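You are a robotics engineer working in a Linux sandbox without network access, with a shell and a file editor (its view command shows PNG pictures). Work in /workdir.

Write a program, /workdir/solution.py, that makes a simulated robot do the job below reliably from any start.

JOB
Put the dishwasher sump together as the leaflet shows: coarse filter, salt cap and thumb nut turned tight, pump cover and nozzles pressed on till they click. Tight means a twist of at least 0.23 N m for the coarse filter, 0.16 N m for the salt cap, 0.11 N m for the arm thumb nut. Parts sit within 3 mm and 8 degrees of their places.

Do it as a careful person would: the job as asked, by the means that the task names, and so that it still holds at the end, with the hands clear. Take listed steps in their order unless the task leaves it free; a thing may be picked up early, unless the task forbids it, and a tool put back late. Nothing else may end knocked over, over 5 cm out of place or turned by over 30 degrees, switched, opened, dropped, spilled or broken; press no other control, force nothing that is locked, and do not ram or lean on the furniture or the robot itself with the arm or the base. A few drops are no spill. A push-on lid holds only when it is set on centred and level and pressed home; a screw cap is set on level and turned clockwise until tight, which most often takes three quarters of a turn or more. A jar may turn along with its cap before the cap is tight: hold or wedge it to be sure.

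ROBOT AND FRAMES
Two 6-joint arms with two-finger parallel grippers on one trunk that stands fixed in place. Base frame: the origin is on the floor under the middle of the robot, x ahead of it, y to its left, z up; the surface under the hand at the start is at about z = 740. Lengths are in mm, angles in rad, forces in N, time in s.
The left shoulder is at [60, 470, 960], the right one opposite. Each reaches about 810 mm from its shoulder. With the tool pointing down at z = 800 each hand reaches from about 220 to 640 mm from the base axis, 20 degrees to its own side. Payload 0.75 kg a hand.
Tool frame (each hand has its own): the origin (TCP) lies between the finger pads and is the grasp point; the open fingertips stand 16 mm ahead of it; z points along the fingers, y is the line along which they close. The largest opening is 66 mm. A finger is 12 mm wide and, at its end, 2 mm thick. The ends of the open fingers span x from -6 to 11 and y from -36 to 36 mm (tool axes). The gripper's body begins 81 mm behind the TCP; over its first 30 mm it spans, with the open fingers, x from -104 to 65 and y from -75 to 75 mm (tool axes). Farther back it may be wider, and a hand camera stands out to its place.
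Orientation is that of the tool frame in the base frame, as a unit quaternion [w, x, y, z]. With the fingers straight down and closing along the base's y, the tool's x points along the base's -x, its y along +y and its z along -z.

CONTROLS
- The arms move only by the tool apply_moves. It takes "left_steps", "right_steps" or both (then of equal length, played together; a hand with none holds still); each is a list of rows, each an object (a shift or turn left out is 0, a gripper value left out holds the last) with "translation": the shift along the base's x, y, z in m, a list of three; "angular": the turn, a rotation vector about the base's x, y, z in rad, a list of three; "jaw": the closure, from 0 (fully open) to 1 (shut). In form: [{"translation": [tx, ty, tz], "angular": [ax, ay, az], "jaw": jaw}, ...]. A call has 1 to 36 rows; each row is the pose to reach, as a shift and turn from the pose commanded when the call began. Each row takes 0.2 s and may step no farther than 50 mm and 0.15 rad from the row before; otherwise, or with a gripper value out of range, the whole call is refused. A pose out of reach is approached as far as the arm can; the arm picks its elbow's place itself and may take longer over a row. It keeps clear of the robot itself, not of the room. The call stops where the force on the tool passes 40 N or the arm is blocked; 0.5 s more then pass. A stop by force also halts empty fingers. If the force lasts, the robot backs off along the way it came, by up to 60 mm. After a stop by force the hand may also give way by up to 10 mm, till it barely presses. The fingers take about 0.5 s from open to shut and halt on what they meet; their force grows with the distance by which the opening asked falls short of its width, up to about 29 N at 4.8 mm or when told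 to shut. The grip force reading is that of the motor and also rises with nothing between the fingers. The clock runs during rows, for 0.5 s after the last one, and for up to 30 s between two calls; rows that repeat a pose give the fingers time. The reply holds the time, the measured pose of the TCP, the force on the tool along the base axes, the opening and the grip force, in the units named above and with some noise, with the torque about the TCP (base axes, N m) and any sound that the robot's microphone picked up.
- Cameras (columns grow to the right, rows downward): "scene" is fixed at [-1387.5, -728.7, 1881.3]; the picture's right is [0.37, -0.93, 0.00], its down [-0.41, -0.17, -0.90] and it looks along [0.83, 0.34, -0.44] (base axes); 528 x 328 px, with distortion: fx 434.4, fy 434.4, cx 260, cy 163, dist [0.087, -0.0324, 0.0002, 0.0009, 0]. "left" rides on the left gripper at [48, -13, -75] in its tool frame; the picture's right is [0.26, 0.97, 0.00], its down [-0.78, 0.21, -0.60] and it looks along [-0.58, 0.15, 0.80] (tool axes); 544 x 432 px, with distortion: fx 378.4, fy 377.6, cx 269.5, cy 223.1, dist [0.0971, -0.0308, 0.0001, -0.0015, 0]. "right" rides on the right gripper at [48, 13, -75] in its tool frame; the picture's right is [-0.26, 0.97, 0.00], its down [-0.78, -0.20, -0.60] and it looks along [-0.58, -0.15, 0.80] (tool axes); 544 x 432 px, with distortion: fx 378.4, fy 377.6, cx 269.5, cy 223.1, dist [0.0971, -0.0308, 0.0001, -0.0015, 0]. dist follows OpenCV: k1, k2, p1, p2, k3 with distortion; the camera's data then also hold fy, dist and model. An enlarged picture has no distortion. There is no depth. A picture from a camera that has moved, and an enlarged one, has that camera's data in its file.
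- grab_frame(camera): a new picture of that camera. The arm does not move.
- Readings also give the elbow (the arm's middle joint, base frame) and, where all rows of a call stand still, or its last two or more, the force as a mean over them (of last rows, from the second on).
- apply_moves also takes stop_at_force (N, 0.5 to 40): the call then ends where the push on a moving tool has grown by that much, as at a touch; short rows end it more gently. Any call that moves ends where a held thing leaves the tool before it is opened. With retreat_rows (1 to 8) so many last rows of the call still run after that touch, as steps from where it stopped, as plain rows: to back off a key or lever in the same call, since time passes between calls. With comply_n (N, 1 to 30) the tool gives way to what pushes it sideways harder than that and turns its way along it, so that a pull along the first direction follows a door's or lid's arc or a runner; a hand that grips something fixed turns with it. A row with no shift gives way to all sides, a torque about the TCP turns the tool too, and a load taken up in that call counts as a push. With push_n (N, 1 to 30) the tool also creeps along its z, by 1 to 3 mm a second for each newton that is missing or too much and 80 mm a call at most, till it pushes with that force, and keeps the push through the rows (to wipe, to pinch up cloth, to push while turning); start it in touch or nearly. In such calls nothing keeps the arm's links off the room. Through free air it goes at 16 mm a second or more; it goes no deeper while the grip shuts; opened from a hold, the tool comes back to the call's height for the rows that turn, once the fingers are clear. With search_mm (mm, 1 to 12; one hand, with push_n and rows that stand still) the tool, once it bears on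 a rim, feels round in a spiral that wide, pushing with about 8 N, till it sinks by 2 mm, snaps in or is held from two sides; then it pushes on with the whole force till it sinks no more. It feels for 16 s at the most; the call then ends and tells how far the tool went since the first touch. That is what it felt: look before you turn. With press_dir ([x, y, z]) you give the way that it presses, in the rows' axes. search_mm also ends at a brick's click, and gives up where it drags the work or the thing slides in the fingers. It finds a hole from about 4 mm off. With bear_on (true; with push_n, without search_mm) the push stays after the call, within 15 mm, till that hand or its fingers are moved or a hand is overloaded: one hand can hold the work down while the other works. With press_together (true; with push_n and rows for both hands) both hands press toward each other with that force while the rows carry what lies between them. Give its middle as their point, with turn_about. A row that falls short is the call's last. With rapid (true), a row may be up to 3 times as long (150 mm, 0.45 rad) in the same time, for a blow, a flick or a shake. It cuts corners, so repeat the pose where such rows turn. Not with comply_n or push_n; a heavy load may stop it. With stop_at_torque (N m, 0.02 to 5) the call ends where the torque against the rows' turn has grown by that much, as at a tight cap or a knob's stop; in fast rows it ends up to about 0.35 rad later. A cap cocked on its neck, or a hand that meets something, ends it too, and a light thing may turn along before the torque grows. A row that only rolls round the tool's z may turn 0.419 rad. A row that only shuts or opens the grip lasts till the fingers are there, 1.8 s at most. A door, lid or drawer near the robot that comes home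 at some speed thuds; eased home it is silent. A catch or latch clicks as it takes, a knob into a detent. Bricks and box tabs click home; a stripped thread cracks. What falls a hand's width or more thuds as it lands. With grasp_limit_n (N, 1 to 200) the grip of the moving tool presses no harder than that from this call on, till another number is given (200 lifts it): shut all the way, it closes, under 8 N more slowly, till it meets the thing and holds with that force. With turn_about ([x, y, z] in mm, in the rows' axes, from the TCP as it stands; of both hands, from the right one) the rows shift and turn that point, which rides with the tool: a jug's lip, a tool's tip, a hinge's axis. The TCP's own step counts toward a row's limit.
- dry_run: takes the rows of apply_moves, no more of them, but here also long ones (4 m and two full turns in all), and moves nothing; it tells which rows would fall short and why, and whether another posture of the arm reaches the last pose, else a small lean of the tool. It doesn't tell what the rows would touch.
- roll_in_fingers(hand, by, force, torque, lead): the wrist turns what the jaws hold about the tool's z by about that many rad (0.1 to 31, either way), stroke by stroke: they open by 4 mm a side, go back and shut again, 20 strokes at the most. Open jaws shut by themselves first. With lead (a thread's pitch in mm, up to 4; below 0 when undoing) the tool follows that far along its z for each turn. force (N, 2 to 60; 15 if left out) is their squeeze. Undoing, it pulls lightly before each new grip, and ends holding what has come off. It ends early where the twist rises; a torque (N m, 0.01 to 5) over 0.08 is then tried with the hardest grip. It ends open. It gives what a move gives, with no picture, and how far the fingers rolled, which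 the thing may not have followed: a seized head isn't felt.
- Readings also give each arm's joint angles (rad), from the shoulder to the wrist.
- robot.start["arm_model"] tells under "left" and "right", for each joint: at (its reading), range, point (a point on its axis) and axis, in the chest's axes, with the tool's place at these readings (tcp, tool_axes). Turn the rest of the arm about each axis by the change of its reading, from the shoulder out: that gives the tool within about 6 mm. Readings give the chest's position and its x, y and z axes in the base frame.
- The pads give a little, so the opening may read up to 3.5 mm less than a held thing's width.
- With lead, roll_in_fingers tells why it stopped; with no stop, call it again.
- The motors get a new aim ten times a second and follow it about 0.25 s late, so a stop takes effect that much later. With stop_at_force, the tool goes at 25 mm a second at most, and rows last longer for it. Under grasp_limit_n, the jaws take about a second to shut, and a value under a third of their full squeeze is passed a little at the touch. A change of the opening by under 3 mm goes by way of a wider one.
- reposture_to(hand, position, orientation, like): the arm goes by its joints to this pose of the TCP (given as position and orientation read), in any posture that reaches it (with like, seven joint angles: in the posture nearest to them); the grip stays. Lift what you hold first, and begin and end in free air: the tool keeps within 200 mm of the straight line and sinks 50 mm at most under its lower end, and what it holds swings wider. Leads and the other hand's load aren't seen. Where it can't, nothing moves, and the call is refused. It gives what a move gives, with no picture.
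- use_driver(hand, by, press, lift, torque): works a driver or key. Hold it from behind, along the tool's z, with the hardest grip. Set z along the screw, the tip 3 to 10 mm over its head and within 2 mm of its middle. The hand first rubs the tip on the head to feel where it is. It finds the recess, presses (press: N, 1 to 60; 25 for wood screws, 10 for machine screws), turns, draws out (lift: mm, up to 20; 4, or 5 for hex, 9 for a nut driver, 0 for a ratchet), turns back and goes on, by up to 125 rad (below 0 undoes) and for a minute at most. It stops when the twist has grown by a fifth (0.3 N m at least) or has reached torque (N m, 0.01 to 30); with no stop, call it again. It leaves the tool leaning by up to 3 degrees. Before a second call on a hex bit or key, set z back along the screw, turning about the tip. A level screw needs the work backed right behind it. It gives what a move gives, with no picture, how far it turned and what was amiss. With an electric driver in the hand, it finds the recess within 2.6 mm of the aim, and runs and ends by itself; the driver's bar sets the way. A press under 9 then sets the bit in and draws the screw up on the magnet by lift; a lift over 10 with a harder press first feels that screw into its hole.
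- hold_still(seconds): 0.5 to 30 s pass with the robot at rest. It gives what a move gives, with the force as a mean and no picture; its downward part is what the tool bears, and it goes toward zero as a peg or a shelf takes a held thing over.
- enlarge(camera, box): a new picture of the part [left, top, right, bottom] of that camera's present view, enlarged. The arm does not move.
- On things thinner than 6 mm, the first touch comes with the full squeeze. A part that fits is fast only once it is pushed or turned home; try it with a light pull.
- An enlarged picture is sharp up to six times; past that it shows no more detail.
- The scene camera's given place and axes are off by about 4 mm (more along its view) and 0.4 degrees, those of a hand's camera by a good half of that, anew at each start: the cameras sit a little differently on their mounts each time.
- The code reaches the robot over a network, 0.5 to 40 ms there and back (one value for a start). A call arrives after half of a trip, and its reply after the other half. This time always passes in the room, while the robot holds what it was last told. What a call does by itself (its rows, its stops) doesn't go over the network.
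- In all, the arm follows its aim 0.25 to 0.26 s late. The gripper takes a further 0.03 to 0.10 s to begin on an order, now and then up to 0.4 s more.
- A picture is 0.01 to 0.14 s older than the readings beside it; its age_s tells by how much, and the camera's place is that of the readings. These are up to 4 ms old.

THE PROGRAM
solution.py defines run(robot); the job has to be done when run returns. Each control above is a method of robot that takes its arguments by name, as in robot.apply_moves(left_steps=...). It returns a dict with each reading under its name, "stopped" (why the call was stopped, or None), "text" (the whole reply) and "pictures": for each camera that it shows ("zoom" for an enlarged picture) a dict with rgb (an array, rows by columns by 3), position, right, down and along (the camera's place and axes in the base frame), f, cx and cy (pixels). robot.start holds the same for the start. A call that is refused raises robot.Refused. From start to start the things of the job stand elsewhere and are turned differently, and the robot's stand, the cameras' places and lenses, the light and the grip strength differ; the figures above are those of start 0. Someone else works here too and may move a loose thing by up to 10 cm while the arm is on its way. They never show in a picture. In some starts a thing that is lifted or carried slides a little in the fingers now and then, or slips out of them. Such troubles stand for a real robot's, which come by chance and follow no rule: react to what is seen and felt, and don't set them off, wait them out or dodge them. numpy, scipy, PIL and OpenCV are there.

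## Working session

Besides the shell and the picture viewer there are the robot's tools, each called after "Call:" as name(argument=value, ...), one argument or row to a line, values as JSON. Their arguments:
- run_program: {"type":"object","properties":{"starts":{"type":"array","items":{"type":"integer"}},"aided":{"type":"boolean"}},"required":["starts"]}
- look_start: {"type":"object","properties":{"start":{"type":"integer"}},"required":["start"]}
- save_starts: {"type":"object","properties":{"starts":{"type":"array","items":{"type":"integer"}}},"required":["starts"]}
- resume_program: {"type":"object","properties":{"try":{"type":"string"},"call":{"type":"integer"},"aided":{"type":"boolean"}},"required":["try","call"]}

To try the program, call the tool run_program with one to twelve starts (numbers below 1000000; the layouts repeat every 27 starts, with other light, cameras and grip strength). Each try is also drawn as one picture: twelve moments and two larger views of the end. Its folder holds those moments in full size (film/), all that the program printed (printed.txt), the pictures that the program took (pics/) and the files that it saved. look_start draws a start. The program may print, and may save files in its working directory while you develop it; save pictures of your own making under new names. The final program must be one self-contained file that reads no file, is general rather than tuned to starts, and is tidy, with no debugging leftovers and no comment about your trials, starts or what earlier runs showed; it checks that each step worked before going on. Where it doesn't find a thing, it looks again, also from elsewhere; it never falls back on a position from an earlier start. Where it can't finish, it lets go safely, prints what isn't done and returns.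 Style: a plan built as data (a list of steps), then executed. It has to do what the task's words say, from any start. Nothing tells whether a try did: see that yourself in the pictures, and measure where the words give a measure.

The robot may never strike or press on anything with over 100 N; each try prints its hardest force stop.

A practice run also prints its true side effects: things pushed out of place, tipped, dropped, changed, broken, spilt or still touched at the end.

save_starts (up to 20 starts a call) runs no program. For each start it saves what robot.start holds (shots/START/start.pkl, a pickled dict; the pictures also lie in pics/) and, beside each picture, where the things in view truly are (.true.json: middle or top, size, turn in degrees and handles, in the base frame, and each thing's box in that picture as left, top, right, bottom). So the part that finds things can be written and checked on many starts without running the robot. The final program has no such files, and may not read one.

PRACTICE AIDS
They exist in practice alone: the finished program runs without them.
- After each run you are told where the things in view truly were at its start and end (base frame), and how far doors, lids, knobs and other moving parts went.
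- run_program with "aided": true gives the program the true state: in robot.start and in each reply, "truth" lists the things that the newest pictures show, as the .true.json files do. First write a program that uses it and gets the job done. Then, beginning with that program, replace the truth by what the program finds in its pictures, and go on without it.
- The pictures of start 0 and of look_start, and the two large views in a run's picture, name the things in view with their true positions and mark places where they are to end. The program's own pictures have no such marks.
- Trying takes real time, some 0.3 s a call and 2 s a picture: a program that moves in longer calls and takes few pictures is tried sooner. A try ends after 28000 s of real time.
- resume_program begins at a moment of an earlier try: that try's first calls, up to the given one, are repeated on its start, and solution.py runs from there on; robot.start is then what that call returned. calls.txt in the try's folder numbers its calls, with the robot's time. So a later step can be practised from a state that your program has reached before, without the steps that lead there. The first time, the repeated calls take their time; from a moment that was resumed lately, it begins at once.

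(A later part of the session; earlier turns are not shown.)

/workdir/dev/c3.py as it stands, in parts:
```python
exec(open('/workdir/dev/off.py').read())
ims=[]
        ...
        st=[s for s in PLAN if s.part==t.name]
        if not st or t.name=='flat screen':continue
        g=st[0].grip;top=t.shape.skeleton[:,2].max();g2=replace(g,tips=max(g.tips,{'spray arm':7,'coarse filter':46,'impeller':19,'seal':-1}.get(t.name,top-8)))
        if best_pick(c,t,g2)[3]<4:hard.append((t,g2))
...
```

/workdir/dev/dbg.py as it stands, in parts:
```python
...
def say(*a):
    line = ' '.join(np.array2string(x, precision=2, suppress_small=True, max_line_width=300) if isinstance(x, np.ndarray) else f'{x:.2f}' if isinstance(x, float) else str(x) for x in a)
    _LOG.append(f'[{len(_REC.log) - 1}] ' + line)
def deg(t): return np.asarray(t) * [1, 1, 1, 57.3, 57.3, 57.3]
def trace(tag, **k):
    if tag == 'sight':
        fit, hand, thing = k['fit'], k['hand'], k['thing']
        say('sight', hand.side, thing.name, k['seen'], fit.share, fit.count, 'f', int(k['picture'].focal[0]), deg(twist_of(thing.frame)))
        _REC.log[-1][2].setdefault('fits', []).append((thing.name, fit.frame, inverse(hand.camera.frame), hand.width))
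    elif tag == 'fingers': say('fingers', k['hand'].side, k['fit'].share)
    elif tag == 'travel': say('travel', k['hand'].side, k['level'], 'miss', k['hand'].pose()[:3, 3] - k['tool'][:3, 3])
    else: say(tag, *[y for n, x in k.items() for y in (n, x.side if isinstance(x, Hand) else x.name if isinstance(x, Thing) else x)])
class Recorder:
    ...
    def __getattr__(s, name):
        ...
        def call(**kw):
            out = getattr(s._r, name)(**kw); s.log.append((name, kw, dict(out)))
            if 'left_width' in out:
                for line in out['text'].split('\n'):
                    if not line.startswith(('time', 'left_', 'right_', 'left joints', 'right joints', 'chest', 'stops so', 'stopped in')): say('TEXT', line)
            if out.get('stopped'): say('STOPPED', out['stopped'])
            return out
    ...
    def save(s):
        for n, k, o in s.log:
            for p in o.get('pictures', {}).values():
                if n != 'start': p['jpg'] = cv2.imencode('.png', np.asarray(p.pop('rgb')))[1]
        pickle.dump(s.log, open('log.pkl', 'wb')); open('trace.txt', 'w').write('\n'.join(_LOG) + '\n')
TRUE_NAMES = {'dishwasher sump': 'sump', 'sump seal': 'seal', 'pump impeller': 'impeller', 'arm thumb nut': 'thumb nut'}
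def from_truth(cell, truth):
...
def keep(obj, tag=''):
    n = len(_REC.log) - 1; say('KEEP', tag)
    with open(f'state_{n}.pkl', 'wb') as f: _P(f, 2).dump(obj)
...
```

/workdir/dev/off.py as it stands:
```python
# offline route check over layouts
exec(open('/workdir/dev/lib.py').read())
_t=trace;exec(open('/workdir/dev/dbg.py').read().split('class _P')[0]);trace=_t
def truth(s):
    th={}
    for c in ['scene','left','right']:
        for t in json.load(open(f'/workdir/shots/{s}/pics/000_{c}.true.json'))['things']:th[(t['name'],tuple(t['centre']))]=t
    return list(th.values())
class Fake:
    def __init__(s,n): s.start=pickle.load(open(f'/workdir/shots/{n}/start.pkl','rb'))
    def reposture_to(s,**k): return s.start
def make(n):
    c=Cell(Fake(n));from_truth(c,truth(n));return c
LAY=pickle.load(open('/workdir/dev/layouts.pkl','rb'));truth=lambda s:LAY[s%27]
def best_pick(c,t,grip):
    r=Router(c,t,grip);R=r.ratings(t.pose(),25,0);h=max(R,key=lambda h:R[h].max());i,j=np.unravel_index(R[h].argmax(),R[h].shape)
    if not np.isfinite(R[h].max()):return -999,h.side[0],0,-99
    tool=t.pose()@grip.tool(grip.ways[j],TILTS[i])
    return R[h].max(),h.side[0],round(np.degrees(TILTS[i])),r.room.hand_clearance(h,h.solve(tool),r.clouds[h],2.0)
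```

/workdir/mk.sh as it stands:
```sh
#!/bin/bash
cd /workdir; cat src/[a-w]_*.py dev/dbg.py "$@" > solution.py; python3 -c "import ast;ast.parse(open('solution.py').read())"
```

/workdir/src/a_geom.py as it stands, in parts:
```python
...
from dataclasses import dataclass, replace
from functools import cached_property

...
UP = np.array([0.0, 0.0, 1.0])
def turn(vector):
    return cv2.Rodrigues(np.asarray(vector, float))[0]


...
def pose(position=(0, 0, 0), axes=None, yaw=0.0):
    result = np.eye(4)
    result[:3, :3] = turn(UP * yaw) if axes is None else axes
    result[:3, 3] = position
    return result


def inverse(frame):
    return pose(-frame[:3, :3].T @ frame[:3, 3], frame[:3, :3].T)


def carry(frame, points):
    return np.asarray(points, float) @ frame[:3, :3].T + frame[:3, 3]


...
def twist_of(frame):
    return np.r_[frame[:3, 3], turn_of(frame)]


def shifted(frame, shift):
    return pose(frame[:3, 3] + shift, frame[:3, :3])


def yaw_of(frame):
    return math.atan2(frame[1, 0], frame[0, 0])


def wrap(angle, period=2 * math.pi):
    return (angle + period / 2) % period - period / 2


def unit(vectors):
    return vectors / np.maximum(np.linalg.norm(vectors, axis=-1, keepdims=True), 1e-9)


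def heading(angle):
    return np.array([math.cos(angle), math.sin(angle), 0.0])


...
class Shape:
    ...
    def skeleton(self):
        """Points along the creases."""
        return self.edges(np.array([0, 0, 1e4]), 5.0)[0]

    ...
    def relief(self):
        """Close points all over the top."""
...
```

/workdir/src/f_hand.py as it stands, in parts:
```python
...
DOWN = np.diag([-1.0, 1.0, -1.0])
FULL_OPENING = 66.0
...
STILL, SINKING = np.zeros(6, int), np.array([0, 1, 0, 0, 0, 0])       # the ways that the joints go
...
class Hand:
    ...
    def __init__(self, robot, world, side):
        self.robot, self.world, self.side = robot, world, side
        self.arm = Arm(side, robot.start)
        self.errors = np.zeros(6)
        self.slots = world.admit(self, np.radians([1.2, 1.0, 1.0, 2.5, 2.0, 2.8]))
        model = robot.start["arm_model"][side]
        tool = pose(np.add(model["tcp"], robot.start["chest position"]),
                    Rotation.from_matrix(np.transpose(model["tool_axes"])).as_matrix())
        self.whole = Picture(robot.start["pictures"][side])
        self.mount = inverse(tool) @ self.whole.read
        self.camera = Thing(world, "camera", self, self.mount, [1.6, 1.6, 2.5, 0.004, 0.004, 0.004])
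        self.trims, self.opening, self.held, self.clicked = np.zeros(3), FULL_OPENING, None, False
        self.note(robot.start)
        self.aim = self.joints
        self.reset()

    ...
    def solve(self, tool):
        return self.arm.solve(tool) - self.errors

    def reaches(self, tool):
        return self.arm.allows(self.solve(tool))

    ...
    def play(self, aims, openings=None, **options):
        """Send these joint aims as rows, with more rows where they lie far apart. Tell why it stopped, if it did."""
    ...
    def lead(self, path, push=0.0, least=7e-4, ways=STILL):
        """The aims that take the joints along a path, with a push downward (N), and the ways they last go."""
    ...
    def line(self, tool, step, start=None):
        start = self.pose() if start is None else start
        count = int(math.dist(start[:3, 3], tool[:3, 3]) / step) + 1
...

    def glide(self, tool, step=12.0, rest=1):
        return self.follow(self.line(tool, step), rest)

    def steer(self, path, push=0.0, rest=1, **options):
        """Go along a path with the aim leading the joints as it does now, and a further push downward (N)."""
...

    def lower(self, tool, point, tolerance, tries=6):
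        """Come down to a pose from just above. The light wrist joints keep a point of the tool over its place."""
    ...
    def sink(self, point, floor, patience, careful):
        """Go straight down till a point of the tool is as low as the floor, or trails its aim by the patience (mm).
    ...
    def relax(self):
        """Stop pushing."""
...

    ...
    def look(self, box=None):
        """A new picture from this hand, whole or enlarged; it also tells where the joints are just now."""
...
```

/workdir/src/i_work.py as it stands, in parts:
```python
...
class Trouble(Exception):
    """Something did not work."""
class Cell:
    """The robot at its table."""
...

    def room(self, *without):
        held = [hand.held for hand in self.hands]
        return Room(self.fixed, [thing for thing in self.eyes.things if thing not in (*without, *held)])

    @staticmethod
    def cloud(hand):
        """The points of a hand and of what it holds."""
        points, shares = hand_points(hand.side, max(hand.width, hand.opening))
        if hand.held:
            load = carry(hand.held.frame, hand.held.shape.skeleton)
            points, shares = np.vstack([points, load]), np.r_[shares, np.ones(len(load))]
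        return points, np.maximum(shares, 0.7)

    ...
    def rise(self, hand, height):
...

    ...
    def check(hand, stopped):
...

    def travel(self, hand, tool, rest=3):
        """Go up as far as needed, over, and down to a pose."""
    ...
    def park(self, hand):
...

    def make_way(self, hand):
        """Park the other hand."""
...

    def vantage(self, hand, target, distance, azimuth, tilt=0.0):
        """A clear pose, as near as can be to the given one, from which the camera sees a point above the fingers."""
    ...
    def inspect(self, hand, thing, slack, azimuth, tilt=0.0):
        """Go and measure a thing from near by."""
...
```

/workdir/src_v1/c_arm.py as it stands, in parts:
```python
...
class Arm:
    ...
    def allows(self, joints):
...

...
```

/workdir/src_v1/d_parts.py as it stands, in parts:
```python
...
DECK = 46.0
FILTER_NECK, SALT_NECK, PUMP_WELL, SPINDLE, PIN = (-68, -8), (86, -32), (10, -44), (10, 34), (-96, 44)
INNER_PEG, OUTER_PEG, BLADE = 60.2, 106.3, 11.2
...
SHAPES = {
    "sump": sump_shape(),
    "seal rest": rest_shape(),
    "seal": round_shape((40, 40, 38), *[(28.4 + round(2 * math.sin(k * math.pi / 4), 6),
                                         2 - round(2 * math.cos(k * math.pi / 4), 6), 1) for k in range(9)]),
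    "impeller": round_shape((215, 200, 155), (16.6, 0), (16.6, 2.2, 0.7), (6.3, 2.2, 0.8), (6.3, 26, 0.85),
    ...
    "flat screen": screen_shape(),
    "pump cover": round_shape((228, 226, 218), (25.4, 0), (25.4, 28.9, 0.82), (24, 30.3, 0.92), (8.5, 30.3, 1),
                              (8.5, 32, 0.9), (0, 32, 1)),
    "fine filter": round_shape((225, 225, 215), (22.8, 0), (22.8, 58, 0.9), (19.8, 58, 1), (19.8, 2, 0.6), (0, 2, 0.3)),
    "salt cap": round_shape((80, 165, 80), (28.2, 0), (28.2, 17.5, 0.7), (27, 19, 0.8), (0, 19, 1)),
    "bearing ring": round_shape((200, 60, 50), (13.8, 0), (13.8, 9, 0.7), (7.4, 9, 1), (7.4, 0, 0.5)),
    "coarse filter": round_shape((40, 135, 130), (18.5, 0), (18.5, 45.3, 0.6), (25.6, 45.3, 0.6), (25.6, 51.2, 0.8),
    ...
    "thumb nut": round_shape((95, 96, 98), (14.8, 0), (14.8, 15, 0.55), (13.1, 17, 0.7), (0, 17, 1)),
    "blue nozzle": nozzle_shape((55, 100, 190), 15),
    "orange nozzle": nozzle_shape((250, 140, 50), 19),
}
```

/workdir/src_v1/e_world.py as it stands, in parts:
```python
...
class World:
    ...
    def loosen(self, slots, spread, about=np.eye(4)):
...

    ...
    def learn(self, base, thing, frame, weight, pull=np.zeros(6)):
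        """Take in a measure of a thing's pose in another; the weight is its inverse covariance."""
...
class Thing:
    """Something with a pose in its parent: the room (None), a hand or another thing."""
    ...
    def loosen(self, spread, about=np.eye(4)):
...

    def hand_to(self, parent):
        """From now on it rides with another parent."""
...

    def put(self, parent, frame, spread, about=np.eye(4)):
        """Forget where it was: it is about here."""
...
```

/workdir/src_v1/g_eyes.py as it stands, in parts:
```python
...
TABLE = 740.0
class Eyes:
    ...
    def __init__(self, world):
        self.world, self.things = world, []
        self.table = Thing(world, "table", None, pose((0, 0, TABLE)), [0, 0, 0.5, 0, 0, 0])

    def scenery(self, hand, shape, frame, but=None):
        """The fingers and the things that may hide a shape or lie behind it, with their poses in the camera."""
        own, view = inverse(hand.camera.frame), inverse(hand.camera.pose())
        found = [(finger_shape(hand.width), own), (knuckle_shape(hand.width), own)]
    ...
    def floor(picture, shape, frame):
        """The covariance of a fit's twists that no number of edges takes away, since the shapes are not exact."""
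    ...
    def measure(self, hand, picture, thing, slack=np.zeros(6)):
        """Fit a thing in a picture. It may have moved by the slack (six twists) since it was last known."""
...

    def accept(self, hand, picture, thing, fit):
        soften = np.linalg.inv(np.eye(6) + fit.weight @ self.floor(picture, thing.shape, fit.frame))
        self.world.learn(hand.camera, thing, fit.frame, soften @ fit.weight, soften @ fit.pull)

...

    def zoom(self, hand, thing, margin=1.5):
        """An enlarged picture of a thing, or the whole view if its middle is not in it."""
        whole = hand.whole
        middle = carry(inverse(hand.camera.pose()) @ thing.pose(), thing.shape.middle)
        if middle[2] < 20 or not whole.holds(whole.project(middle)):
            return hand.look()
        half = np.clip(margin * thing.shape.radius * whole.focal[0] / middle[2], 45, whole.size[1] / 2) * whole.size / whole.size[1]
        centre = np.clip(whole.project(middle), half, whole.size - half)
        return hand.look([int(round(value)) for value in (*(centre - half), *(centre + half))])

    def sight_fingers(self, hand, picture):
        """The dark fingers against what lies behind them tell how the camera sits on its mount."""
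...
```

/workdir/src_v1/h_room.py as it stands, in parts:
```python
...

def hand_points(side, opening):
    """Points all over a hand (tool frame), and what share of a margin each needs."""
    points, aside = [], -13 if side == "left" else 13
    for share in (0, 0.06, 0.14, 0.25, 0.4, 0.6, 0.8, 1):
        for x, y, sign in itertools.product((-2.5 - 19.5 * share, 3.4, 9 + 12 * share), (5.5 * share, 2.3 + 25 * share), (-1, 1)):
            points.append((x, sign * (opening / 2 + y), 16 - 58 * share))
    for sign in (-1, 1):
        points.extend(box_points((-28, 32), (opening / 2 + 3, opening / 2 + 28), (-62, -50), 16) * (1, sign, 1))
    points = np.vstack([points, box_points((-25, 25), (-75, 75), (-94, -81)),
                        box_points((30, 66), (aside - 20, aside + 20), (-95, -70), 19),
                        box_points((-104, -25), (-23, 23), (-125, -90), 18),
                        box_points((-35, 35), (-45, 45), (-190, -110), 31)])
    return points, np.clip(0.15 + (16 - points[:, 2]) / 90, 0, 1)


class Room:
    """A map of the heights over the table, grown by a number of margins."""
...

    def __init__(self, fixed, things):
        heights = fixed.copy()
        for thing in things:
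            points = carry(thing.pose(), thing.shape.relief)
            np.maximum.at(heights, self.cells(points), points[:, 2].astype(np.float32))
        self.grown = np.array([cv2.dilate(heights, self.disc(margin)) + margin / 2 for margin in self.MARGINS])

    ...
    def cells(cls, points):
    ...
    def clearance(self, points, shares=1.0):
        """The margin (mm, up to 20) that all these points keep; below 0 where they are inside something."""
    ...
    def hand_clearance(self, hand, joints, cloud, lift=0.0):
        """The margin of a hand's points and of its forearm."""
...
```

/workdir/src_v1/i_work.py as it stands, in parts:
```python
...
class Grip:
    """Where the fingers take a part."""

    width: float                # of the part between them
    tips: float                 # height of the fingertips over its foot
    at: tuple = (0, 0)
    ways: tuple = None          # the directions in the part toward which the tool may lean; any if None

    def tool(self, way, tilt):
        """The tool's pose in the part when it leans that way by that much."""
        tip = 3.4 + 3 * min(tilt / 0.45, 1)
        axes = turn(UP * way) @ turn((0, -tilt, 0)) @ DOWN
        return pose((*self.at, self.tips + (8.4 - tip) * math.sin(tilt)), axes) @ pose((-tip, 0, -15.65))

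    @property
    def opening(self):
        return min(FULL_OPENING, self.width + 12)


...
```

View /workdir/m.png

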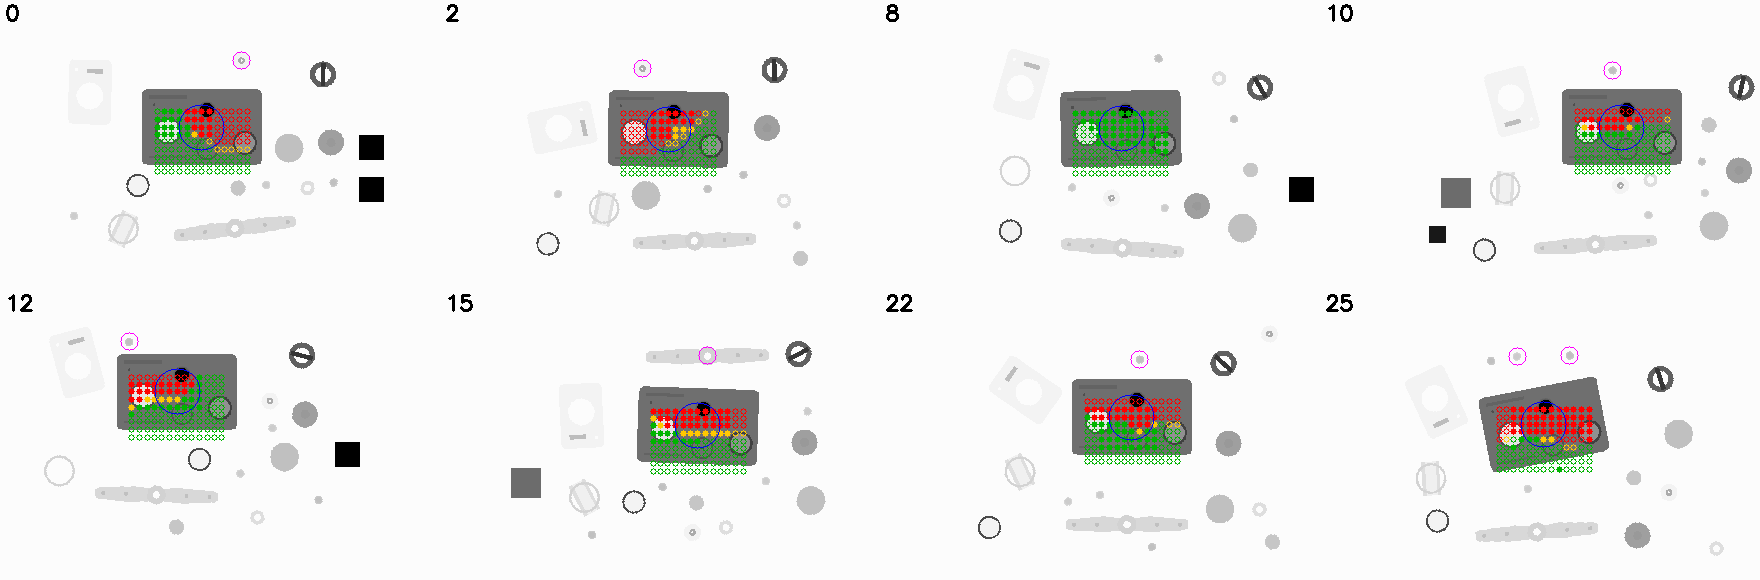

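```bash
cd /workdir; python3 - <<'E'
p='src/h_room.py';s=open(p).read()
s=s.replace('''    def __init__(self, fixed, things):
        heights = fixed.copy()
        for thing in things:
            points = carry(thing.pose(), thing.shape.relief)
''','''    def __init__(self, fixed, solids):
        heights = fixed.copy()
        for shape, frame in solids:
            points = carry(frame, shape.relief)
''').replace('def hand_points(side','@cache\ndef hand_points(side')
open(p,'w').write(s)
p='src/a_geom.py';s=open(p).read()
s=s.replace('import cached_property','import cache, cached_property');open(p,'w').write(s)
p='src/i_work.py';s=open(p).read()
s=s.replace('''    def room(self, *without):
        held = [hand.held for hand in self.hands]
        return Room(self.fixed, [thing for thing in self.eyes.things if thing not in (*without, *held)])
''','''    def solids(self, *without):
        without = (*without, *(hand.held for hand in self.hands))
        return [(thing.shape, thing.pose()) for thing in self.eyes.things if thing not in without]

    def room(self, *without):
        return Room(self.fixed, self.solids(*without))
''').replace('hand_points(hand.side, max(hand.width, hand.opening))','hand_points(hand.side, round(max(hand.width, hand.opening)))')
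open(p,'w').write(s)
p='src/g_eyes.py';s=open(p).read()
a=s.index('    def accept(');b=s.index('    def zoom(')
s=s[:a]+'''    def accept(self, hand, picture, thing, fit, slack):
        """Take a fit in. The thing counts as moved where the fit is not to be explained otherwise."""
        soften = np.linalg.inv(np.eye(6) + fit.weight @ self.floor(picture, thing.shape, fit.frame))
        weight, pull = soften @ fit.weight, soften @ fit.pull
        expected, slopes = self.world.between(hand.camera, thing)
        doubt, urge = slopes @ self.world.doubt @ slopes.T, weight @ twist_of(inverse(expected) @ fit.frame) + pull
        still, moved = (urge @ spread @ np.linalg.solve(np.eye(6) + weight @ spread, urge)
                        for spread in (doubt, doubt + np.diag(np.square(slack))))
        thing.loosen(np.multiply(slack, 1 if moved - still > 10 else 0.03))
        self.world.learn(hand.camera, thing, fit.frame, weight, pull)
        return moved - still

    def sight(self, hand, picture, thing, slack=np.zeros(6), enough=0.42):
        """Measure a thing and take that in, if enough of its edges are there."""
        fit = self.measure(hand, picture, thing, slack)
        seen = fit.share >= enough and fit.count >= 12
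        surprise = self.accept(hand, picture, thing, fit, slack) if seen else 0
        trace("sight", hand=hand, picture=picture, thing=thing, fit=fit, seen=seen, surprise=surprise)
        return seen

'''+s[b:]
s=s.replace('''        self.table = Thing(world, "table", None, pose((0, 0, TABLE)), [0, 0, 0.5, 0, 0, 0])
''','''        self.table = Thing(world, "table", None, pose((0, 0, TABLE)), [0, 0, 0.5, 0, 0, 0])

    def named(self, name):
        return [thing for thing in self.things if thing.name == name]
''')
open(p,'w').write(s)
p='dev/dbg.py';s=open(p).read()
s=s.replace("'f', int(k['picture'].focal[0]), deg","'f', int(k['picture'].focal[0]), 'sur', int(k['surprise']), deg")
open(p,'w').write(s)
E
cat > src/j_route.py <<'E'

# ---------------------------------------------------------------- choosing hand and grip

TILTS = np.radians(np.arange(0, 58, 3))
ALL_ROUND = tuple(np.radians(np.arange(-180, 180, 10)))


@dataclass(frozen=True)
class Grip:
    """Where the fingers take a part."""

    size: tuple                 # of what they hold: its diameter, or its length and thickness
    tips: float                 # height of the fingertips over the part's foot
    highest: float = 0.0        # the same, where the part is only fetched
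    at: tuple = (0, 0)
    ways: tuple = ALL_ROUND     # the directions in the part toward which the tool may lean
    period: float = 1e-9        # the turn after which the part fits again

    def tool(self, way, tilt):
        """The tool's pose in the part when it leans that way by that much."""
        tip = 3.4 + 3 * min(tilt / 0.45, 1)
        axes = turn(UP * way) @ turn((0, -tilt, 0)) @ DOWN
        return pose((*self.at, self.tips + (8.4 - tip) * math.sin(tilt)), axes) @ pose((-tip, 0, -15.65))

    def width(self, way):
        return self.size[0] if len(self.size) == 1 else abs(heading(way)[1::-1]) @ self.size

    def opening(self, way):
        return min(FULL_OPENING, round(self.width(way)) + 12)


@dataclass(frozen=True)
class Leg:
    """One carry: who takes the part and how, and where it is set down (on its seat if there is no spot)."""

    merit: float
    hand: Hand
    tilt: float
    way: float
    yaw: float                  # of the part in its seat or spot
    spot: np.ndarray = None


class Router:
    """Finds the best way to carry a part to its seat: at one go, or by a spot on the table where it changes hands.
    Merits are 0 at best."""

    CHANGE, HOPELESS = 7.0, -70.0

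    def __init__(self, hands, room, grip):
        self.hands, self.room, self.grip = hands, room, grip

    def margin(self, hand, joints, way):
        return self.room.hand_clearance(hand, joints, hand_points(hand.side, self.grip.opening(way)), lift=2.0)

    def rate(self, hand, frame, way, tilt, hover):
        """How well a hand can come down from that much higher to its grip on a part at this pose."""
        tool = frame @ self.grip.tool(way, tilt)
        joints = hand.solve(tool)
        above = hand.solve(shifted(tool, hover * UP)) if hand.arm.allows(joints) else joints
        if not hand.arm.allows(above):
            return -math.inf
        margin, elbow = self.margin(hand, joints, way), min(joints[2], above[2])
        return (min(margin - 14, 0) - 3 * max(0, 5 - margin) - 0.8 * abs(joints[5]) - 2 * abs(joints[3])
                - 16 * max(0, 0.85 - elbow))

    def ratings(self, frame, hover=25, tilt_cost=2):
        """For each hand, the rating of each tilt and way with the part at this pose."""
        return {hand: np.array([[self.rate(hand, frame, way, tilt, hover) - tilt_cost * tilt * (1 + tilt)
                                 for way in self.grip.ways] for tilt in TILTS]) for hand in self.hands}

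    def seat_ratings(self, seat, entry):
        return self.ratings(seat, entry + 22, 10)

    @staticmethod
    def best(ratings):
        return max(table.max() for table in ratings.values())

    def leg(self, here, there, spot=None):
        ways, legs = np.array(self.grip.ways), []
        yaws = ways - ways[:, None]
        fits = abs(wrap(yaws, self.grip.period)) < 1e-6
        for hand in self.hands:
            merits = np.where(fits, here[hand][:, :, None] + there[hand][:, None], -np.inf)
            tilt, first, second = np.unravel_index(merits.argmax(), merits.shape)
            legs.append(Leg(merits.max(), hand, TILTS[tilt], ways[first], yaws[first, second], spot))
        return max(legs, key=lambda leg: leg.merit)

    def spots(self, shape):
        """Free places for a part on the table, the roomiest and nearest to both hands first."""
        free = cv2.distanceTransform((self.room.grown[0] < TABLE).astype(np.uint8), cv2.DIST_L2, 5) * Room.CELL
        yaws = np.arange(0, self.grip.period, math.pi / 6)
        found, chosen = [], []
        for x, y, yaw in itertools.product(range(280, 520, 15), range(-240, 241, 15), yaws):
            spot = pose((x, y, TABLE), yaw=yaw)
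            points = carry(spot, shape.relief[::7])
            gap = free[Room.cells(points)].min()
            if gap > 12 and points[:, 0].min() > 255:
                stretch = max(math.dist((x, y), hand.arm.shoulder[:2]) for hand in self.hands)
                found.append((min(gap, 45) - 0.2 * max(0, stretch - 570), spot))
        for _, spot in sorted(found, key=lambda item: -item[0]):
            if len(chosen) < 4 + 3 * len(yaws) and all(
                    np.linalg.norm(twist_of(inverse(other) @ spot) / (45, 45, 1, 1, 1, 0.4)) > 1 for other in chosen):
                chosen.append(spot)
        return chosen

    def first_leg(self, thing, there, direct=True):
        """The first leg of the best route to a seat with these ratings; its merit is that of the whole route."""
        here = self.ratings(thing.pose())
        best = self.leg(here, there)
        if not direct:
            best = replace(best, merit=-math.inf)
        for spot in self.spots(thing.shape) if self.best(here) + self.best(there) - self.CHANGE > best.merit else ():
            between = self.ratings(spot)
            first = self.leg(here, between, spot)
            merit = first.merit + self.leg(between, there).merit - self.CHANGE
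            if merit > best.merit:
                best = replace(first, merit=merit)
        return best

    def stroke_length(self, hand, axis, tool):
        """How far (rad) a hand at this pose can turn clockwise round an upright axis."""
        for angle in np.arange(0.05, 5, 0.1):
            joints = hand.solve(axis @ pose(yaw=-angle) @ inverse(axis) @ tool)
            if not hand.arm.allows(joints) or joints[2] < 0.62 or self.margin(hand, joints, 0) < 4:
                break
        return max(0.0, angle - 0.1)

    def best_stroke(self, frame):
        """The hand, tilt and way from which a part at this pose can be turned farthest."""
        legs = []
        for hand, ratings in self.ratings(frame, 22, 0).items():
            for tilt, row in zip(TILTS, ratings):
                good = row > -17
                for k in np.flatnonzero(good & ~np.roll(good, -1)):
                    length = self.stroke_length(hand, frame, frame @ self.grip.tool(self.grip.ways[k], tilt))
                    legs.append(Leg(math.log(min(length, 3) + 1e-3) - 1.5 * tilt, hand, tilt, self.grip.ways[k], -length))
        return max(legs, key=lambda leg: leg.merit, default=None)
E
cat > src/k_skills.py <<'E'

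# ---------------------------------------------------------------- taking, setting, pressing, turning

class Lost(Trouble):
    """A thing is not where it was thought to be."""

    def __init__(self, thing):
        super().__init__(f"the {thing.name} is not where it was")
        self.thing = thing


NUDGED = np.array([2.5, 2.5, 0, 0, 0, 0.03])                # how far a thing on the table may have moved unseen
SLID = np.array([1.5, 1.5, 1.5, 0.05, 0.05, 0.05])          # the same for one in the fingers, or just let go of
EXACT = np.array([0.2, 0.2, 0.3, 0.003, 0.003, 0.02])
FINGERTIPS = np.array([3.0, 0, 15])


class Skills:
    """What a hand can do with a part."""

    def __init__(self, cell):
        self.cell, self.eyes = cell, cell.eyes

    def close_on(self, thing, grip, leg, look=True):
        """Come down over a thing and shut the fingers on it."""
        hand = leg.hand
        hand.opening = grip.opening(leg.way)
        hover = min(45, max(14, thing.shape.skeleton[:, 2].max() - grip.tips + 7))
        self.cell.travel(hand, shifted(thing.pose() @ grip.tool(leg.way, leg.tilt), hover * UP), rest=1)
        if look and not self.eyes.sight(hand, self.eyes.zoom(hand, thing), thing, NUDGED, 0.3):
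            raise Lost(thing)
        tool = thing.pose() @ grip.tool(leg.way, leg.tilt)
        hand.lower(tool, FINGERTIPS, 1.0, 5)
        miss = carry(tool, FINGERTIPS) - carry(hand.pose(), FINGERTIPS)
        if np.linalg.norm(miss[:2]) > 3.5 or miss[2] < -3.5:
            raise Trouble(f"the fingers did not get down round the {thing.name}")
        hand.grip(0.0, 4)
        trace("shut", hand=hand, thing=thing, width=hand.width, expected=grip.width(leg.way), miss=miss)
        if abs(hand.width - grip.width(leg.way) + 0.8) > 3:
            raise Lost(thing)

    def take(self, thing, grip, leg):
        hand = leg.hand
        self.cell.make_way(hand)
        hand.opening = grip.opening(leg.way)
        if not self.cell.inspect(hand, thing, NUDGED, yaw_of(thing.pose()) + leg.way, leg.tilt):
            raise Lost(thing)
        self.close_on(thing, grip, leg)
        contact = pose((*grip.at, grip.tips + 2), yaw=leg.way)
        frame = inverse(hand.pose()) @ thing.pose()
        frame[1, 3] -= (frame @ contact)[1, 3]
        thing.put(hand, frame, [1.0, 0.15, 0.7, 0.012, 0.03, 0.02], contact)
        hand.held, hand.clasp = thing, hand.width
        self.cell.rise(hand, 25)
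        self.check_hold(hand)
        trace("held", thing=thing, change=deg(twist_of(inverse(frame @ contact) @ thing.frame @ contact)))

    def check_hold(self, hand):
        """Feel and see that the part is still between the fingers, and how it sits there."""
        if hand.width < hand.clasp - 4:
            raise Lost(hand.held)
        self.eyes.sight(hand, self.eyes.zoom(hand, hand.held, 1.25), hand.held, SLID, 0.35)

    def let_go(self, hand, parent):
        thing = hand.held
        hand.relax()
        thing.hand_to(parent)
        thing.loosen([0.7, 0.7, 1.5, 0.02, 0.02, 0.02])
        hand.held = None
        hand.grip(min(FULL_OPENING, hand.clasp + 10))
        self.cell.rise(hand, 25)

    def set_down(self, hand, spot):
        """Stand the held part on the table."""
        thing = hand.held
        self.cell.travel(hand, shifted(spot @ inverse(thing.frame), 16 * UP), rest=1)
        self.check_hold(hand)
        hand.lower(shifted(spot @ inverse(thing.frame), 4 * UP), thing.frame[:3, 3], 3.0, 2)
        hand.sink(thing.frame[:3, 3], TABLE - 0.5, 5, 0)
        self.let_go(hand, self.eyes.table)
        x, y, _ = thing.frame[:3, 3]
        thing.put(self.eyes.table, pose((x, y, 0), yaw=yaw_of(thing.frame)), [2, 2, 0.05, 0.001, 0.001, 0.04])

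    def insert(self, hand, base, seat, entry):
        """Bring the held part over its seat and let it down. Tell how far over the seat it ends."""
        thing, sump = hand.held, self.eyes.named("sump")[0]

        def tool(height, aside=(0, 0, 0)):
            return shifted(base.pose() @ seat, height * UP + aside) @ inverse(thing.frame)

        for ahead, beside in ((0, 0), (0, 0), (1, 0), (-1, 0), (0, 1), (0, -1)):
            self.cell.travel(hand, tool(entry + 17))
            whole = hand.look()
            for target in dict.fromkeys((sump, base)):
                if not self.eyes.sight(hand, whole, target, NUDGED):
                    raise Lost(target)
            self.check_hold(hand)
            across = unit(hand.pose()[:3, 1] * (1, 1, 0))
            aside = 1.3 * (ahead * np.cross(across, UP) + beside * across)
            hand.lower(tool(entry + 2.5, aside), thing.frame[:3, 3], 0.5, 5)
            floor, hand.clicked = (base.pose() @ seat)[2, 3], False
            trace("over", thing=thing, off=deg(twist_of(inverse(base.pose() @ seat) @ thing.pose())))
            over = hand.sink(thing.frame[:3, 3], floor - 1.0, 8, floor + entry - 4) - 1.0
            trace("entered", thing=thing, over=over, entry=entry, clicked=hand.clicked,
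                  off=deg(twist_of(inverse(base.pose() @ seat) @ thing.pose())))
            if over < entry - 3.5:
                return over
            self.cell.rise(hand, 12)
        raise Trouble(f"the {thing.name} does not go on")

    def press(self, hand):
        """Push the held part down, harder and harder, till it clicks."""
        for _ in range(6):
            if not hand.clicked:
                self.cell.check(hand, hand.steer([hand.joints], 3.0))
                trace("press", clicked=hand.clicked, force=hand.force, z=hand.held.pose()[2, 3])
        return hand.clicked

    def stroke(self, hand, axis, length, twist):
        """Turn the held part clockwise about an upright axis. Tell whether it got tight."""
        start, ways, high = inverse(axis) @ hand.pose(), SINKING, 0
        for angle in np.arange(0.1, length + 0.01, 0.1):
            joints = hand.solve(axis @ pose((0, 0, -0.5 * angle), yaw=-angle) @ start)
            if not np.isfinite(joints).all():
                break
            aims, ways = hand.lead([joints], 2.0, 0.006, ways)
            self.cell.check(hand, hand.play(aims[1:]))
            along = hand.pose()[:3, 2]
            felt = hand.torque @ along / along[2]
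            trace("turn", angle=math.degrees(angle), felt=felt, rel=deg(twist_of(inverse(axis) @ hand.pose() @ inverse(start))),
                  lag=np.degrees(hand.aim - hand.joints), F=hand.force, T=hand.torque, w=hand.width)
            high = high + 1 if felt > twist + 0.12 else 0
            if high > 4:
                return True
        return False

    def tighten(self, hand, base, seat, grip, twist):
        """Turn the held part tight, stroke by stroke."""
        thing, leg = hand.held, None
        router = Router(self.cell.hands, self.cell.room(), grip)
        for _ in range(12):
            axis = pose((*(base.pose() @ seat)[:2, 3], thing.pose()[2, 3]))
            trace("stroke", hand=hand, thing=thing, height=axis[2, 3] - (base.pose() @ seat)[2, 3])
            tight = self.stroke(hand, axis, router.stroke_length(hand, axis, hand.pose()), twist)
            self.let_go(hand, base)
            thing.put(base, pose((*seat[:2, 3], thing.frame[2, 3]), yaw=yaw_of(thing.frame)), [0.2, 0.2, 1.5, 0.003, 0.003, 0.1])
            whole = hand.look()
            self.eyes.sight(hand, whole, base, 3 * NUDGED)
            self.eyes.sight(hand, whole, thing)
            trace("truth", thing=thing)
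            if tight:
                return
            leg = router.best_stroke(thing.pose())
            if leg is None:
                break
            hand = leg.hand
            self.cell.make_way(hand)
            self.close_on(thing, grip, leg, look=False)
            thing.hand_to(hand)
            hand.held, hand.clasp = thing, hand.width
        raise Trouble(f"the {thing.name} does not get tight")

    def drag(self, thing, grip, leg, shift):
        """Slide a thing over the table."""
        hand = leg.hand
        self.cell.make_way(hand)
        self.close_on(thing, grip, leg, look=False)
        thing.hand_to(hand)
        hand.held, hand.clasp = thing, hand.width
        goal = shifted(hand.pose(), shift)
        self.cell.check(hand, hand.glide(goal, 4))
        for _ in range(4):
            miss = (goal[:3, 3] - hand.pose()[:3, 3]) * (1, 1, 0)
            trace("drag", miss=miss, F=hand.force, lag=np.degrees(hand.aim - hand.joints))
            if miss @ unit(shift) < 3:
                break
            self.cell.check(hand, hand.steer(hand.line(shifted(hand.pose(), 0.8 * miss), 4)))
        self.let_go(hand, self.eyes.table)
        x, y, _ = thing.frame[:3, 3]
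        thing.put(self.eyes.table, pose((x, y, 0), yaw=yaw_of(thing.frame)), [4, 4, 0.05, 0.001, 0.001, 0.1], pose((*grip.at, 0)))
        if not self.cell.inspect(hand, thing, NUDGED, yaw_of(thing.pose()) + leg.way, leg.tilt):
            raise Lost(thing)
E
cat > src/w_plan.py <<'E'

# ---------------------------------------------------------------- the plan

@dataclass(frozen=True)
class Step:
    part: str
    grip: Grip
    base: str           # what it goes on
    seat: tuple         # where its foot comes to rest in the base
    entry: float        # how far over the seat its foot is when it first meets the base
    click: bool = False
    twist: float = 0.0  # N m, for a part that is turned tight


TAB_WAYS = (0, math.pi, *(side * math.pi / 2 + swing for side in (-1, 1) for swing in (-0.35, -0.2, 0, 0.2, 0.35)))
HUB_WAYS = tuple(side + swing for side in (-math.pi, 0) for swing in (-0.45, -0.22, 0, 0.22, 0.45))
SUMP_GRIPS = (Grip((43,), DECK + 2.5, at=PUMP_WELL), Grip((52,), DECK + 2.5, at=FILTER_NECK), Grip((47.6,), DECK + 3, at=SALT_NECK))

PLAN = [
    Step("seal", Grip((61,), -1), "sump", (*FILTER_NECK, DECK + 1.5), 9),
    Step("impeller", Grip((12.6,), 14, 19), "sump", (*PUMP_WELL, DECK), 15.4),
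    Step("flat screen", Grip((32, 8), 6, 10, (10, 42), TAB_WAYS, 2 * math.pi), "sump", (-68, 0, 50.2), 6.6),
    Step("pump cover", Grip((50.8,), 12, 21), "sump", (*PUMP_WELL, DECK), 10, click=True),
    Step("fine filter", Grip((45.6,), 50), "sump", (*FILTER_NECK, 10), 46.5),
    Step("salt cap", Grip((56.4,), 5, 10), "sump", (*SALT_NECK, 56.3), 5.4, twist=0.16),
    Step("bearing ring", Grip((27.6,), 2, 3), "sump", (*SPINDLE, 84), 32.3),
    Step("coarse filter", Grip((51.2,), 44), "sump", (*FILTER_NECK, 22.7), 45.3, twist=0.23),
    Step("spray arm", Grip((37,), 3, 6, (0, 0), HUB_WAYS, math.pi), "sump", (*SPINDLE, 93), 23.3),
    Step("thumb nut", Grip((29.6,), 4, 8), "sump", (*SPINDLE, 106), 10.3, twist=0.11),
    Step("blue nozzle", Grip((16,), 3, 6), "spray arm", (INNER_PEG, 0, BLADE), 7.8, click=True),
    Step("blue nozzle", Grip((16,), 3, 6), "spray arm", (-INNER_PEG, 0, BLADE), 7.8, click=True),
    Step("orange nozzle", Grip((16,), 4, 10), "spray arm", (OUTER_PEG, 0, BLADE), 7.8, click=True),
    Step("orange nozzle", Grip((16,), 4, 10), "spray arm", (-OUTER_PEG, 0, BLADE), 7.8, click=True),
]


class Job:
    """Carries the plan out."""

    def __init__(self, cell, finder):
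        self.cell, self.eyes, self.finder, self.skills = cell, cell.eyes, finder, Skills(cell)
        self.fitted = {}

    def loose(self, name):
        return [thing for thing in self.eyes.named(name) if thing not in self.fitted.values()]

    def seats(self, sump):
        """The pose of each step's part when all are on a sump at this pose."""
        bases, seats = {"sump": sump}, {}
        for step in PLAN:
            seats[step] = bases[step.part] = bases[step.base] @ pose(step.seat)
        return seats

    def prospect(self, sump, frame):
        """How well all seats, and all parts near it, could be reached with the sump at this pose."""
        hands, others, merits = self.cell.hands, self.cell.solids(sump), []
        room = Room(self.cell.fixed, [*others, (sump.shape, frame)])
        for step, seat in self.seats(frame).items():
            router = Router(hands, room, step.grip)
            merits.append(router.best(router.seat_ratings(seat, step.entry)))
        for name, grip in {step.part: step.grip for step in PLAN}.items():
            for thing in self.loose(name):
                if self.behind(thing, sump):
                    room = Room(self.cell.fixed, [*self.cell.solids(sump, thing), (sump.shape, frame)])
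                    router = Router(hands, room, replace(grip, tips=max(grip.tips, grip.highest)))
                    merits.append(router.best(router.ratings(thing.pose())))
        return np.clip(np.add(merits, 16), -100, 0).sum()

    @staticmethod
    def behind(thing, sump):
        x, y, _ = thing.pose()[:3, 3] - sump.pose()[:3, 3]
        return x > 0 and abs(y) < 200

    def draw_near(self):
        """Pull the sump a little nearer where it, or a part behind it, is hard to reach."""
        sump, = self.eyes.named("sump")
        start, room = sump.pose(), self.cell.room(sump)
        rim = sump.shape.skeleton[abs(sump.shape.skeleton[:, 2] - DECK) < 0.1] * (1, 1, 0) + 3 * UP
        best, now = None, self.prospect(sump, start)
        for angle in np.radians([180, 150, 210, 120, 240, 90, 270]) if now < -12 else ():
            free = list(itertools.takewhile(lambda shift: room.clearance(carry(shifted(start, shift), rim)) > 4,
                                            np.outer(np.arange(7, 43, 5), heading(angle))))
            gain = self.prospect(sump, shifted(start, free[-1])) - now if len(free) > 2 else 0
            if gain > (best[0] if best else 8):
                best = gain, free[-1]
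        trace("prospect", now=now, best=best)
        if best is None:
            return
        options = []
        for grip in SUMP_GRIPS:
            router = Router(self.cell.hands, self.cell.room(), grip)
            leg = router.leg(router.ratings(start), router.ratings(shifted(start, best[1])))
            lever = abs(np.cross(start[:3, :2] @ grip.at, unit(best[1]))[2])
            options.append((leg.merit - 0.15 * lever, grip, leg))
        _, grip, leg = max(options, key=lambda option: option[0])
        self.skills.drag(sump, grip, leg, best[1])

    def fetch(self):
        """Bring to the front the parts that would be hard to take once the sump is built up."""
        sump, = self.eyes.named("sump")
        built = []
        for step, seat in self.seats(sump.pose()).items():
            for thing in self.loose(step.part):
                later = Router(self.cell.hands, Room(self.cell.fixed, self.cell.solids(thing) + built), step.grip)
                if self.behind(thing, sump) and later.best(later.ratings(thing.pose())) < -16:
                    grip = replace(step.grip, tips=max(step.grip.tips, step.grip.highest))
                    router = Router(self.cell.hands, self.cell.room(thing), grip)
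                    leg = router.first_leg(thing, later.seat_ratings(seat, step.entry), direct=False)
                    trace("fetch", thing=thing, leg=leg)
                    if leg.merit > Router.HOPELESS:
                        self.attempt(self.move, thing, grip, leg, tries=1)
            built.append((SHAPES[step.part], seat))

    def move(self, thing, grip, leg):
        self.skills.take(thing, grip, leg)
        self.skills.set_down(leg.hand, leg.spot @ pose(yaw=leg.yaw))

    def fit(self, step):
        """Take the step's part to its seat, make it fast and see that it sits right."""
        base, = self.eyes.named(step.base)
        for _ in range(3):
            if not self.loose(step.part):
                self.finder.seek(step.part)
            options = []
            for thing in self.loose(step.part):
                router = Router(self.cell.hands, self.cell.room(thing), step.grip)
                options.append((router.first_leg(thing, router.seat_ratings(base.pose() @ pose(step.seat), step.entry)), thing))
            leg, thing = max(options, key=lambda option: option[0].merit)
            trace("route", thing=thing, leg=leg)
            if leg.merit < 2 * Router.HOPELESS:
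                raise Trouble(f"no hand can bring the {step.part} to its place")
            if leg.spot is None:
                break
            self.move(thing, step.grip, leg)
        hand, seat = leg.hand, pose(step.seat, yaw=leg.yaw)
        self.skills.take(thing, step.grip, leg)
        self.skills.insert(hand, base, seat, step.entry)
        if step.click and not self.skills.press(hand):
            raise Trouble(f"the {step.part} did not click")
        if step.twist:
            self.skills.tighten(hand, base, seat, step.grip, step.twist)
        else:
            self.skills.let_go(hand, base)
        seen = self.cell.inspect(hand, thing, SLID, yaw_of(hand.pose()) + math.pi, leg.tilt)
        trace("seated", thing=thing, seen=seen, off=deg(twist_of(inverse(seat) @ thing.frame)))
        trace("truth", thing=thing)
        thing.put(base, pose((*step.seat[:2], thing.frame[2, 3] if step.twist else step.seat[2]), yaw=yaw_of(thing.frame)), EXACT)
        self.fitted[step] = thing

    def attempt(self, action, *arguments, tries=3):
        for _ in range(tries):
            try:
                action(*arguments)
                return True
            except Trouble as trouble:
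                trace("TROUBLE", what=str(trouble))
                self.recover(trouble)
        return False

    def recover(self, trouble):
        for hand in self.cell.hands:
            if hand.held:
                self.skills.let_go(hand, self.eyes.table)
            elif hand.width < 60:
                hand.grip(min(FULL_OPENING, hand.width + 14))
                self.cell.rise(hand, 30)
        if isinstance(trouble, Lost) and trouble.thing.name != "sump":
            self.eyes.things.remove(trouble.thing)
            self.finder.seek(trouble.thing.name, trouble.thing.pose()[:3, 3])
E
sed -i 's/self.trims, self.opening, self.held, self.clicked = np.zeros(3), FULL_OPENING, None, False/self.trims, self.opening, self.clicked = np.zeros(3), FULL_OPENING, False\n        self.held, self.clasp = None, 0.0/' src/f_hand.py
python3 - <<'E'
p='/workdir/dev/dbg.py';s=open(p).read()
s=s.replace("""    elif tag == 'fingers':""","""    elif tag == 'truth':
        for t in _REC.log[-1][2].get('truth', []):
            if TRUE_NAMES.get(t['name'], t['name']) in (k['thing'].name, 'sump'): say('truth', t['name'], t['centre'], t['foot_top_z'], t['yaw'], t['tilt'])
    elif 'leg' in k: l = k['leg']; say(tag, k['thing'].name, l.hand.side, 'merit', l.merit, 'tilt,way,yaw', np.degrees([l.tilt, l.way, l.yaw]), None if l.spot is None else l.spot[:2, 3])
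    elif tag == 'fingers':""")
s=s.replace("'stops so', 'stopped in'","'stops so', 'stopped in', 'heard: snap'")
open(p,'w').write(s)
E
cat > dev/z0.py <<'E'

def aim_camera(hand, target, azimuth, pitch, distance, roll=0.0):
    for k in range(12):
        axes = turn(UP * azimuth) @ turn((0, -pitch - .05 * k, 0)) @ DOWN @ turn(UP * roll)
        cam = pose(axes=axes) @ hand.camera.frame
        tool = pose(np.array(target) - distance * cam[:3, :3] @ unit(np.array([0, -0.25, 1.0])) - cam[:3, 3], axes)
        if hand.reaches(tool): break
    return tool

class AidedFinder:
    def __init__(s, c): s.c = c
    def survey(s):
        c = s.c; from_truth(c, c.robot.start['truth']); sump, = c.eyes.named('sump')
        for hand in c.hands: c.eyes.sight_fingers(hand, hand.whole)
        for hand in c.hands[::-1]:
            c.make_way(hand)
            tgt = carry(sump.pose(), (0, 0, 50)); az = math.atan2(tgt[1] - hand.arm.shoulder[1], tgt[0] - 60)
            for da, pitch, dist, roll in ((0, 0, 330, 0), (0.9, 0.2, 290, 0), (-0.9, 0.2, 290, 0), (0, .5, 300, 0), (0.5, .2, 220, 0)):
                tool = aim_camera(hand, tgt, az + da, pitch, dist, roll)
                if not hand.reaches(tool): say('skip'); continue
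                c.travel(hand, tool); p = hand.look(); from_truth(c, c.robot.log[-1][2]['truth'])
                c.eyes.sight(hand, p, sump)
            say(hand.side, np.degrees(hand.errors))
    def seek(s, name, near=None):
        c = s.c; n = len(c.eyes.named(name))
        for p in ([near] if near is not None else []) + [(400, 150, 740), (400, -150, 740), (650, 100, 740), (650, -100, 740)]:
            hand = c.hands[p[1] < 0]; c.make_way(hand); p = np.array([*p[:2], 740.])
            c.travel(hand, c.vantage(hand, p, 300, math.atan2(*(p - hand.arm.shoulder)[1::-1]))); hand.look()
            from_truth(c, [t for t in c.robot.log[-1][2]['truth'] if t['name'].endswith(name) and t['foot_top_z'][0] < 752 and t['tilt'] < 10])
            say('seek', name, [(t['centre'], t['tilt']) for t in c.robot.log[-1][2]['truth'] if t['name'].endswith(name)])
            if len(c.eyes.named(name)) > n: return
        raise Trouble('not found ' + name)

def run(robot):
    r = Recorder(robot)
    try:
        c = Cell(r); finder = AidedFinder(c); finder.survey(); job = Job(c, finder)
        job.draw_near(); job.fetch()
        for k, step in enumerate(PLAN):
            keep((job, k), step.part)
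            ok = job.attempt(job.fit, step, tries=2); say('RESULT', step.part, ok)
            if not ok: print('failed', step.part); break
        for hand in c.hands: c.park(hand)
    except Exception:
        import traceback; say(traceback.format_exc()); print(traceback.format_exc()[-300:])
    r.save()
E
cat > dev/c1.py <<'E'
exec(open('/workdir/dev/off.py').read())
def flat(c,th,F): th.put(c.eyes.table,inverse(c.eyes.table.frame)@F,np.zeros(6))
for n in map(int,sys.argv[1:]):
    c=make(n);out=[];t0=time.time();job=Job(c,None);L=lambda leg:f'{leg.hand.side[0].upper()}{np.degrees(leg.tilt):.0f}'
    def drag(th,g,leg,sh): flat(c,th,shifted(th.pose(),sh));out.append(f'DRAG{sh[:2].round()}{L(leg)}')
    def move(th,g,leg): flat(c,th,leg.spot@pose(yaw=leg.yaw));out.append(f'[{th.name[:4]} {L(leg)} {leg.merit:.0f}]')
    job.skills.drag=drag;job.move=move;job.draw_near();job.fetch();t1=time.time()
    for st in PLAN:
        cands=job.loose(st.part)
        if not cands: continue
        base,=c.eyes.named(st.base);txt=''
        for k in range(3):
            o=[]
            for t in cands:r=Router(c.hands,c.room(t),st.grip);o.append((r.first_leg(t,r.seat_ratings(base.pose()@pose(st.seat),st.entry)),t))
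            leg,th=max(o,key=lambda x:x[0].merit);txt+=L(leg)
            if k==0:m=leg.merit
            if leg.spot is None: th.put(base,pose(st.seat,yaw=leg.yaw),np.zeros(6));job.fitted[st]=th;break
            flat(c,th,leg.spot@pose(yaw=leg.yaw))
        if st.twist:
            b=Router(c.hands,c.room(th),st.grip).best_stroke(th.pose());txt+=f'/{-np.degrees(b.yaw):.0f}' if b else '/none'
        if m<-24 or st.part=='flat screen' or st.twist and (not b or b.yaw>-1.2):out.append(f'{st.part[:4]} {txt}({m:.0f})'+(f'w{np.degrees(leg.way):.0f}' if st.part=='flat screen' else ''))
    print(n,' '.join(out),f'{t1-t0:.0f}+{time.time()-t1:.0f}s',flush=True)
E
(python3 dev/c1.py $(seq 0 13) > /tmp/a.txt 2>&1 & python3 dev/c1.py $(seq 14 26) > /tmp/b.txt 2>&1; wait); cat /tmp/a.txt /tmp/b.txt
```

```text
0 DRAG[-13.  23.]L6 impe R51L6(-28) flat L15(-5)w70 15+13s
1 flat L33(-15)w70 2+6s
2 [impe L42 -44] flat L27(-13)w70 16+12s
3 flat L27(-12)w70 2+12s
4 flat L27(-9)w70 2+9s
5 flat L30(-35)w110 coar L36/66(-13) 2+23s
6 flat L15(-5)w70 2+12s
7 flat L15(-4)w70 2+14s
8 [oran R33 -18] flat L33(-13)w70 4+8s
9 flat L12(-4)w79 2+10s
10 [oran R27 -31] flat L24R18(-22)w90 5+9s
11 flat L15(-5)w70 2+14s
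12 DRAG[-32.   0.]L15 flat L21(-7)w70 oran L54L9(-31) 13+21s
13 flat L33(-13)w70 spra L0R42(-27) thum R42/66(-19) 1+11s
14 flat L33(-15)w0 spra L0R39(-29) 2+14s
15 DRAG[-37.   0.]R0 flat L0L27(-22)w70 17+13s
16 DRAG[-42.   0.]R21 flat L48R0(-19)w-90 salt R33/54(-18) 11+18s
17 flat L12(-4)w70 2+15s
18 flat L30R0(-15)w-101 salt R0L33/60(-18) 2+15s
19 flat L0(-2)w180 3+19s
20 DRAG[-42.   0.]R27 flat L21L54(-44)w70 8+9s
21 flat L42(-24)w70 2+8s
22 DRAG[-42.   0.]R3 [oran R33 -17] flat L30(-16)w70 17+7s
23 flat L24(-9)w70 2+18s
24 flat L24(-8)w70 2+9s
25 DRAG[-28.  16.]L21 [blue L51 -29] [oran R51 -33] flat L12(-7)w0 22+12s
26 flat L21(-7)w70 2+13s
```

```bash
cd /workdir; ./mk.sh dev/z0.py
```

```text
(no output)
```

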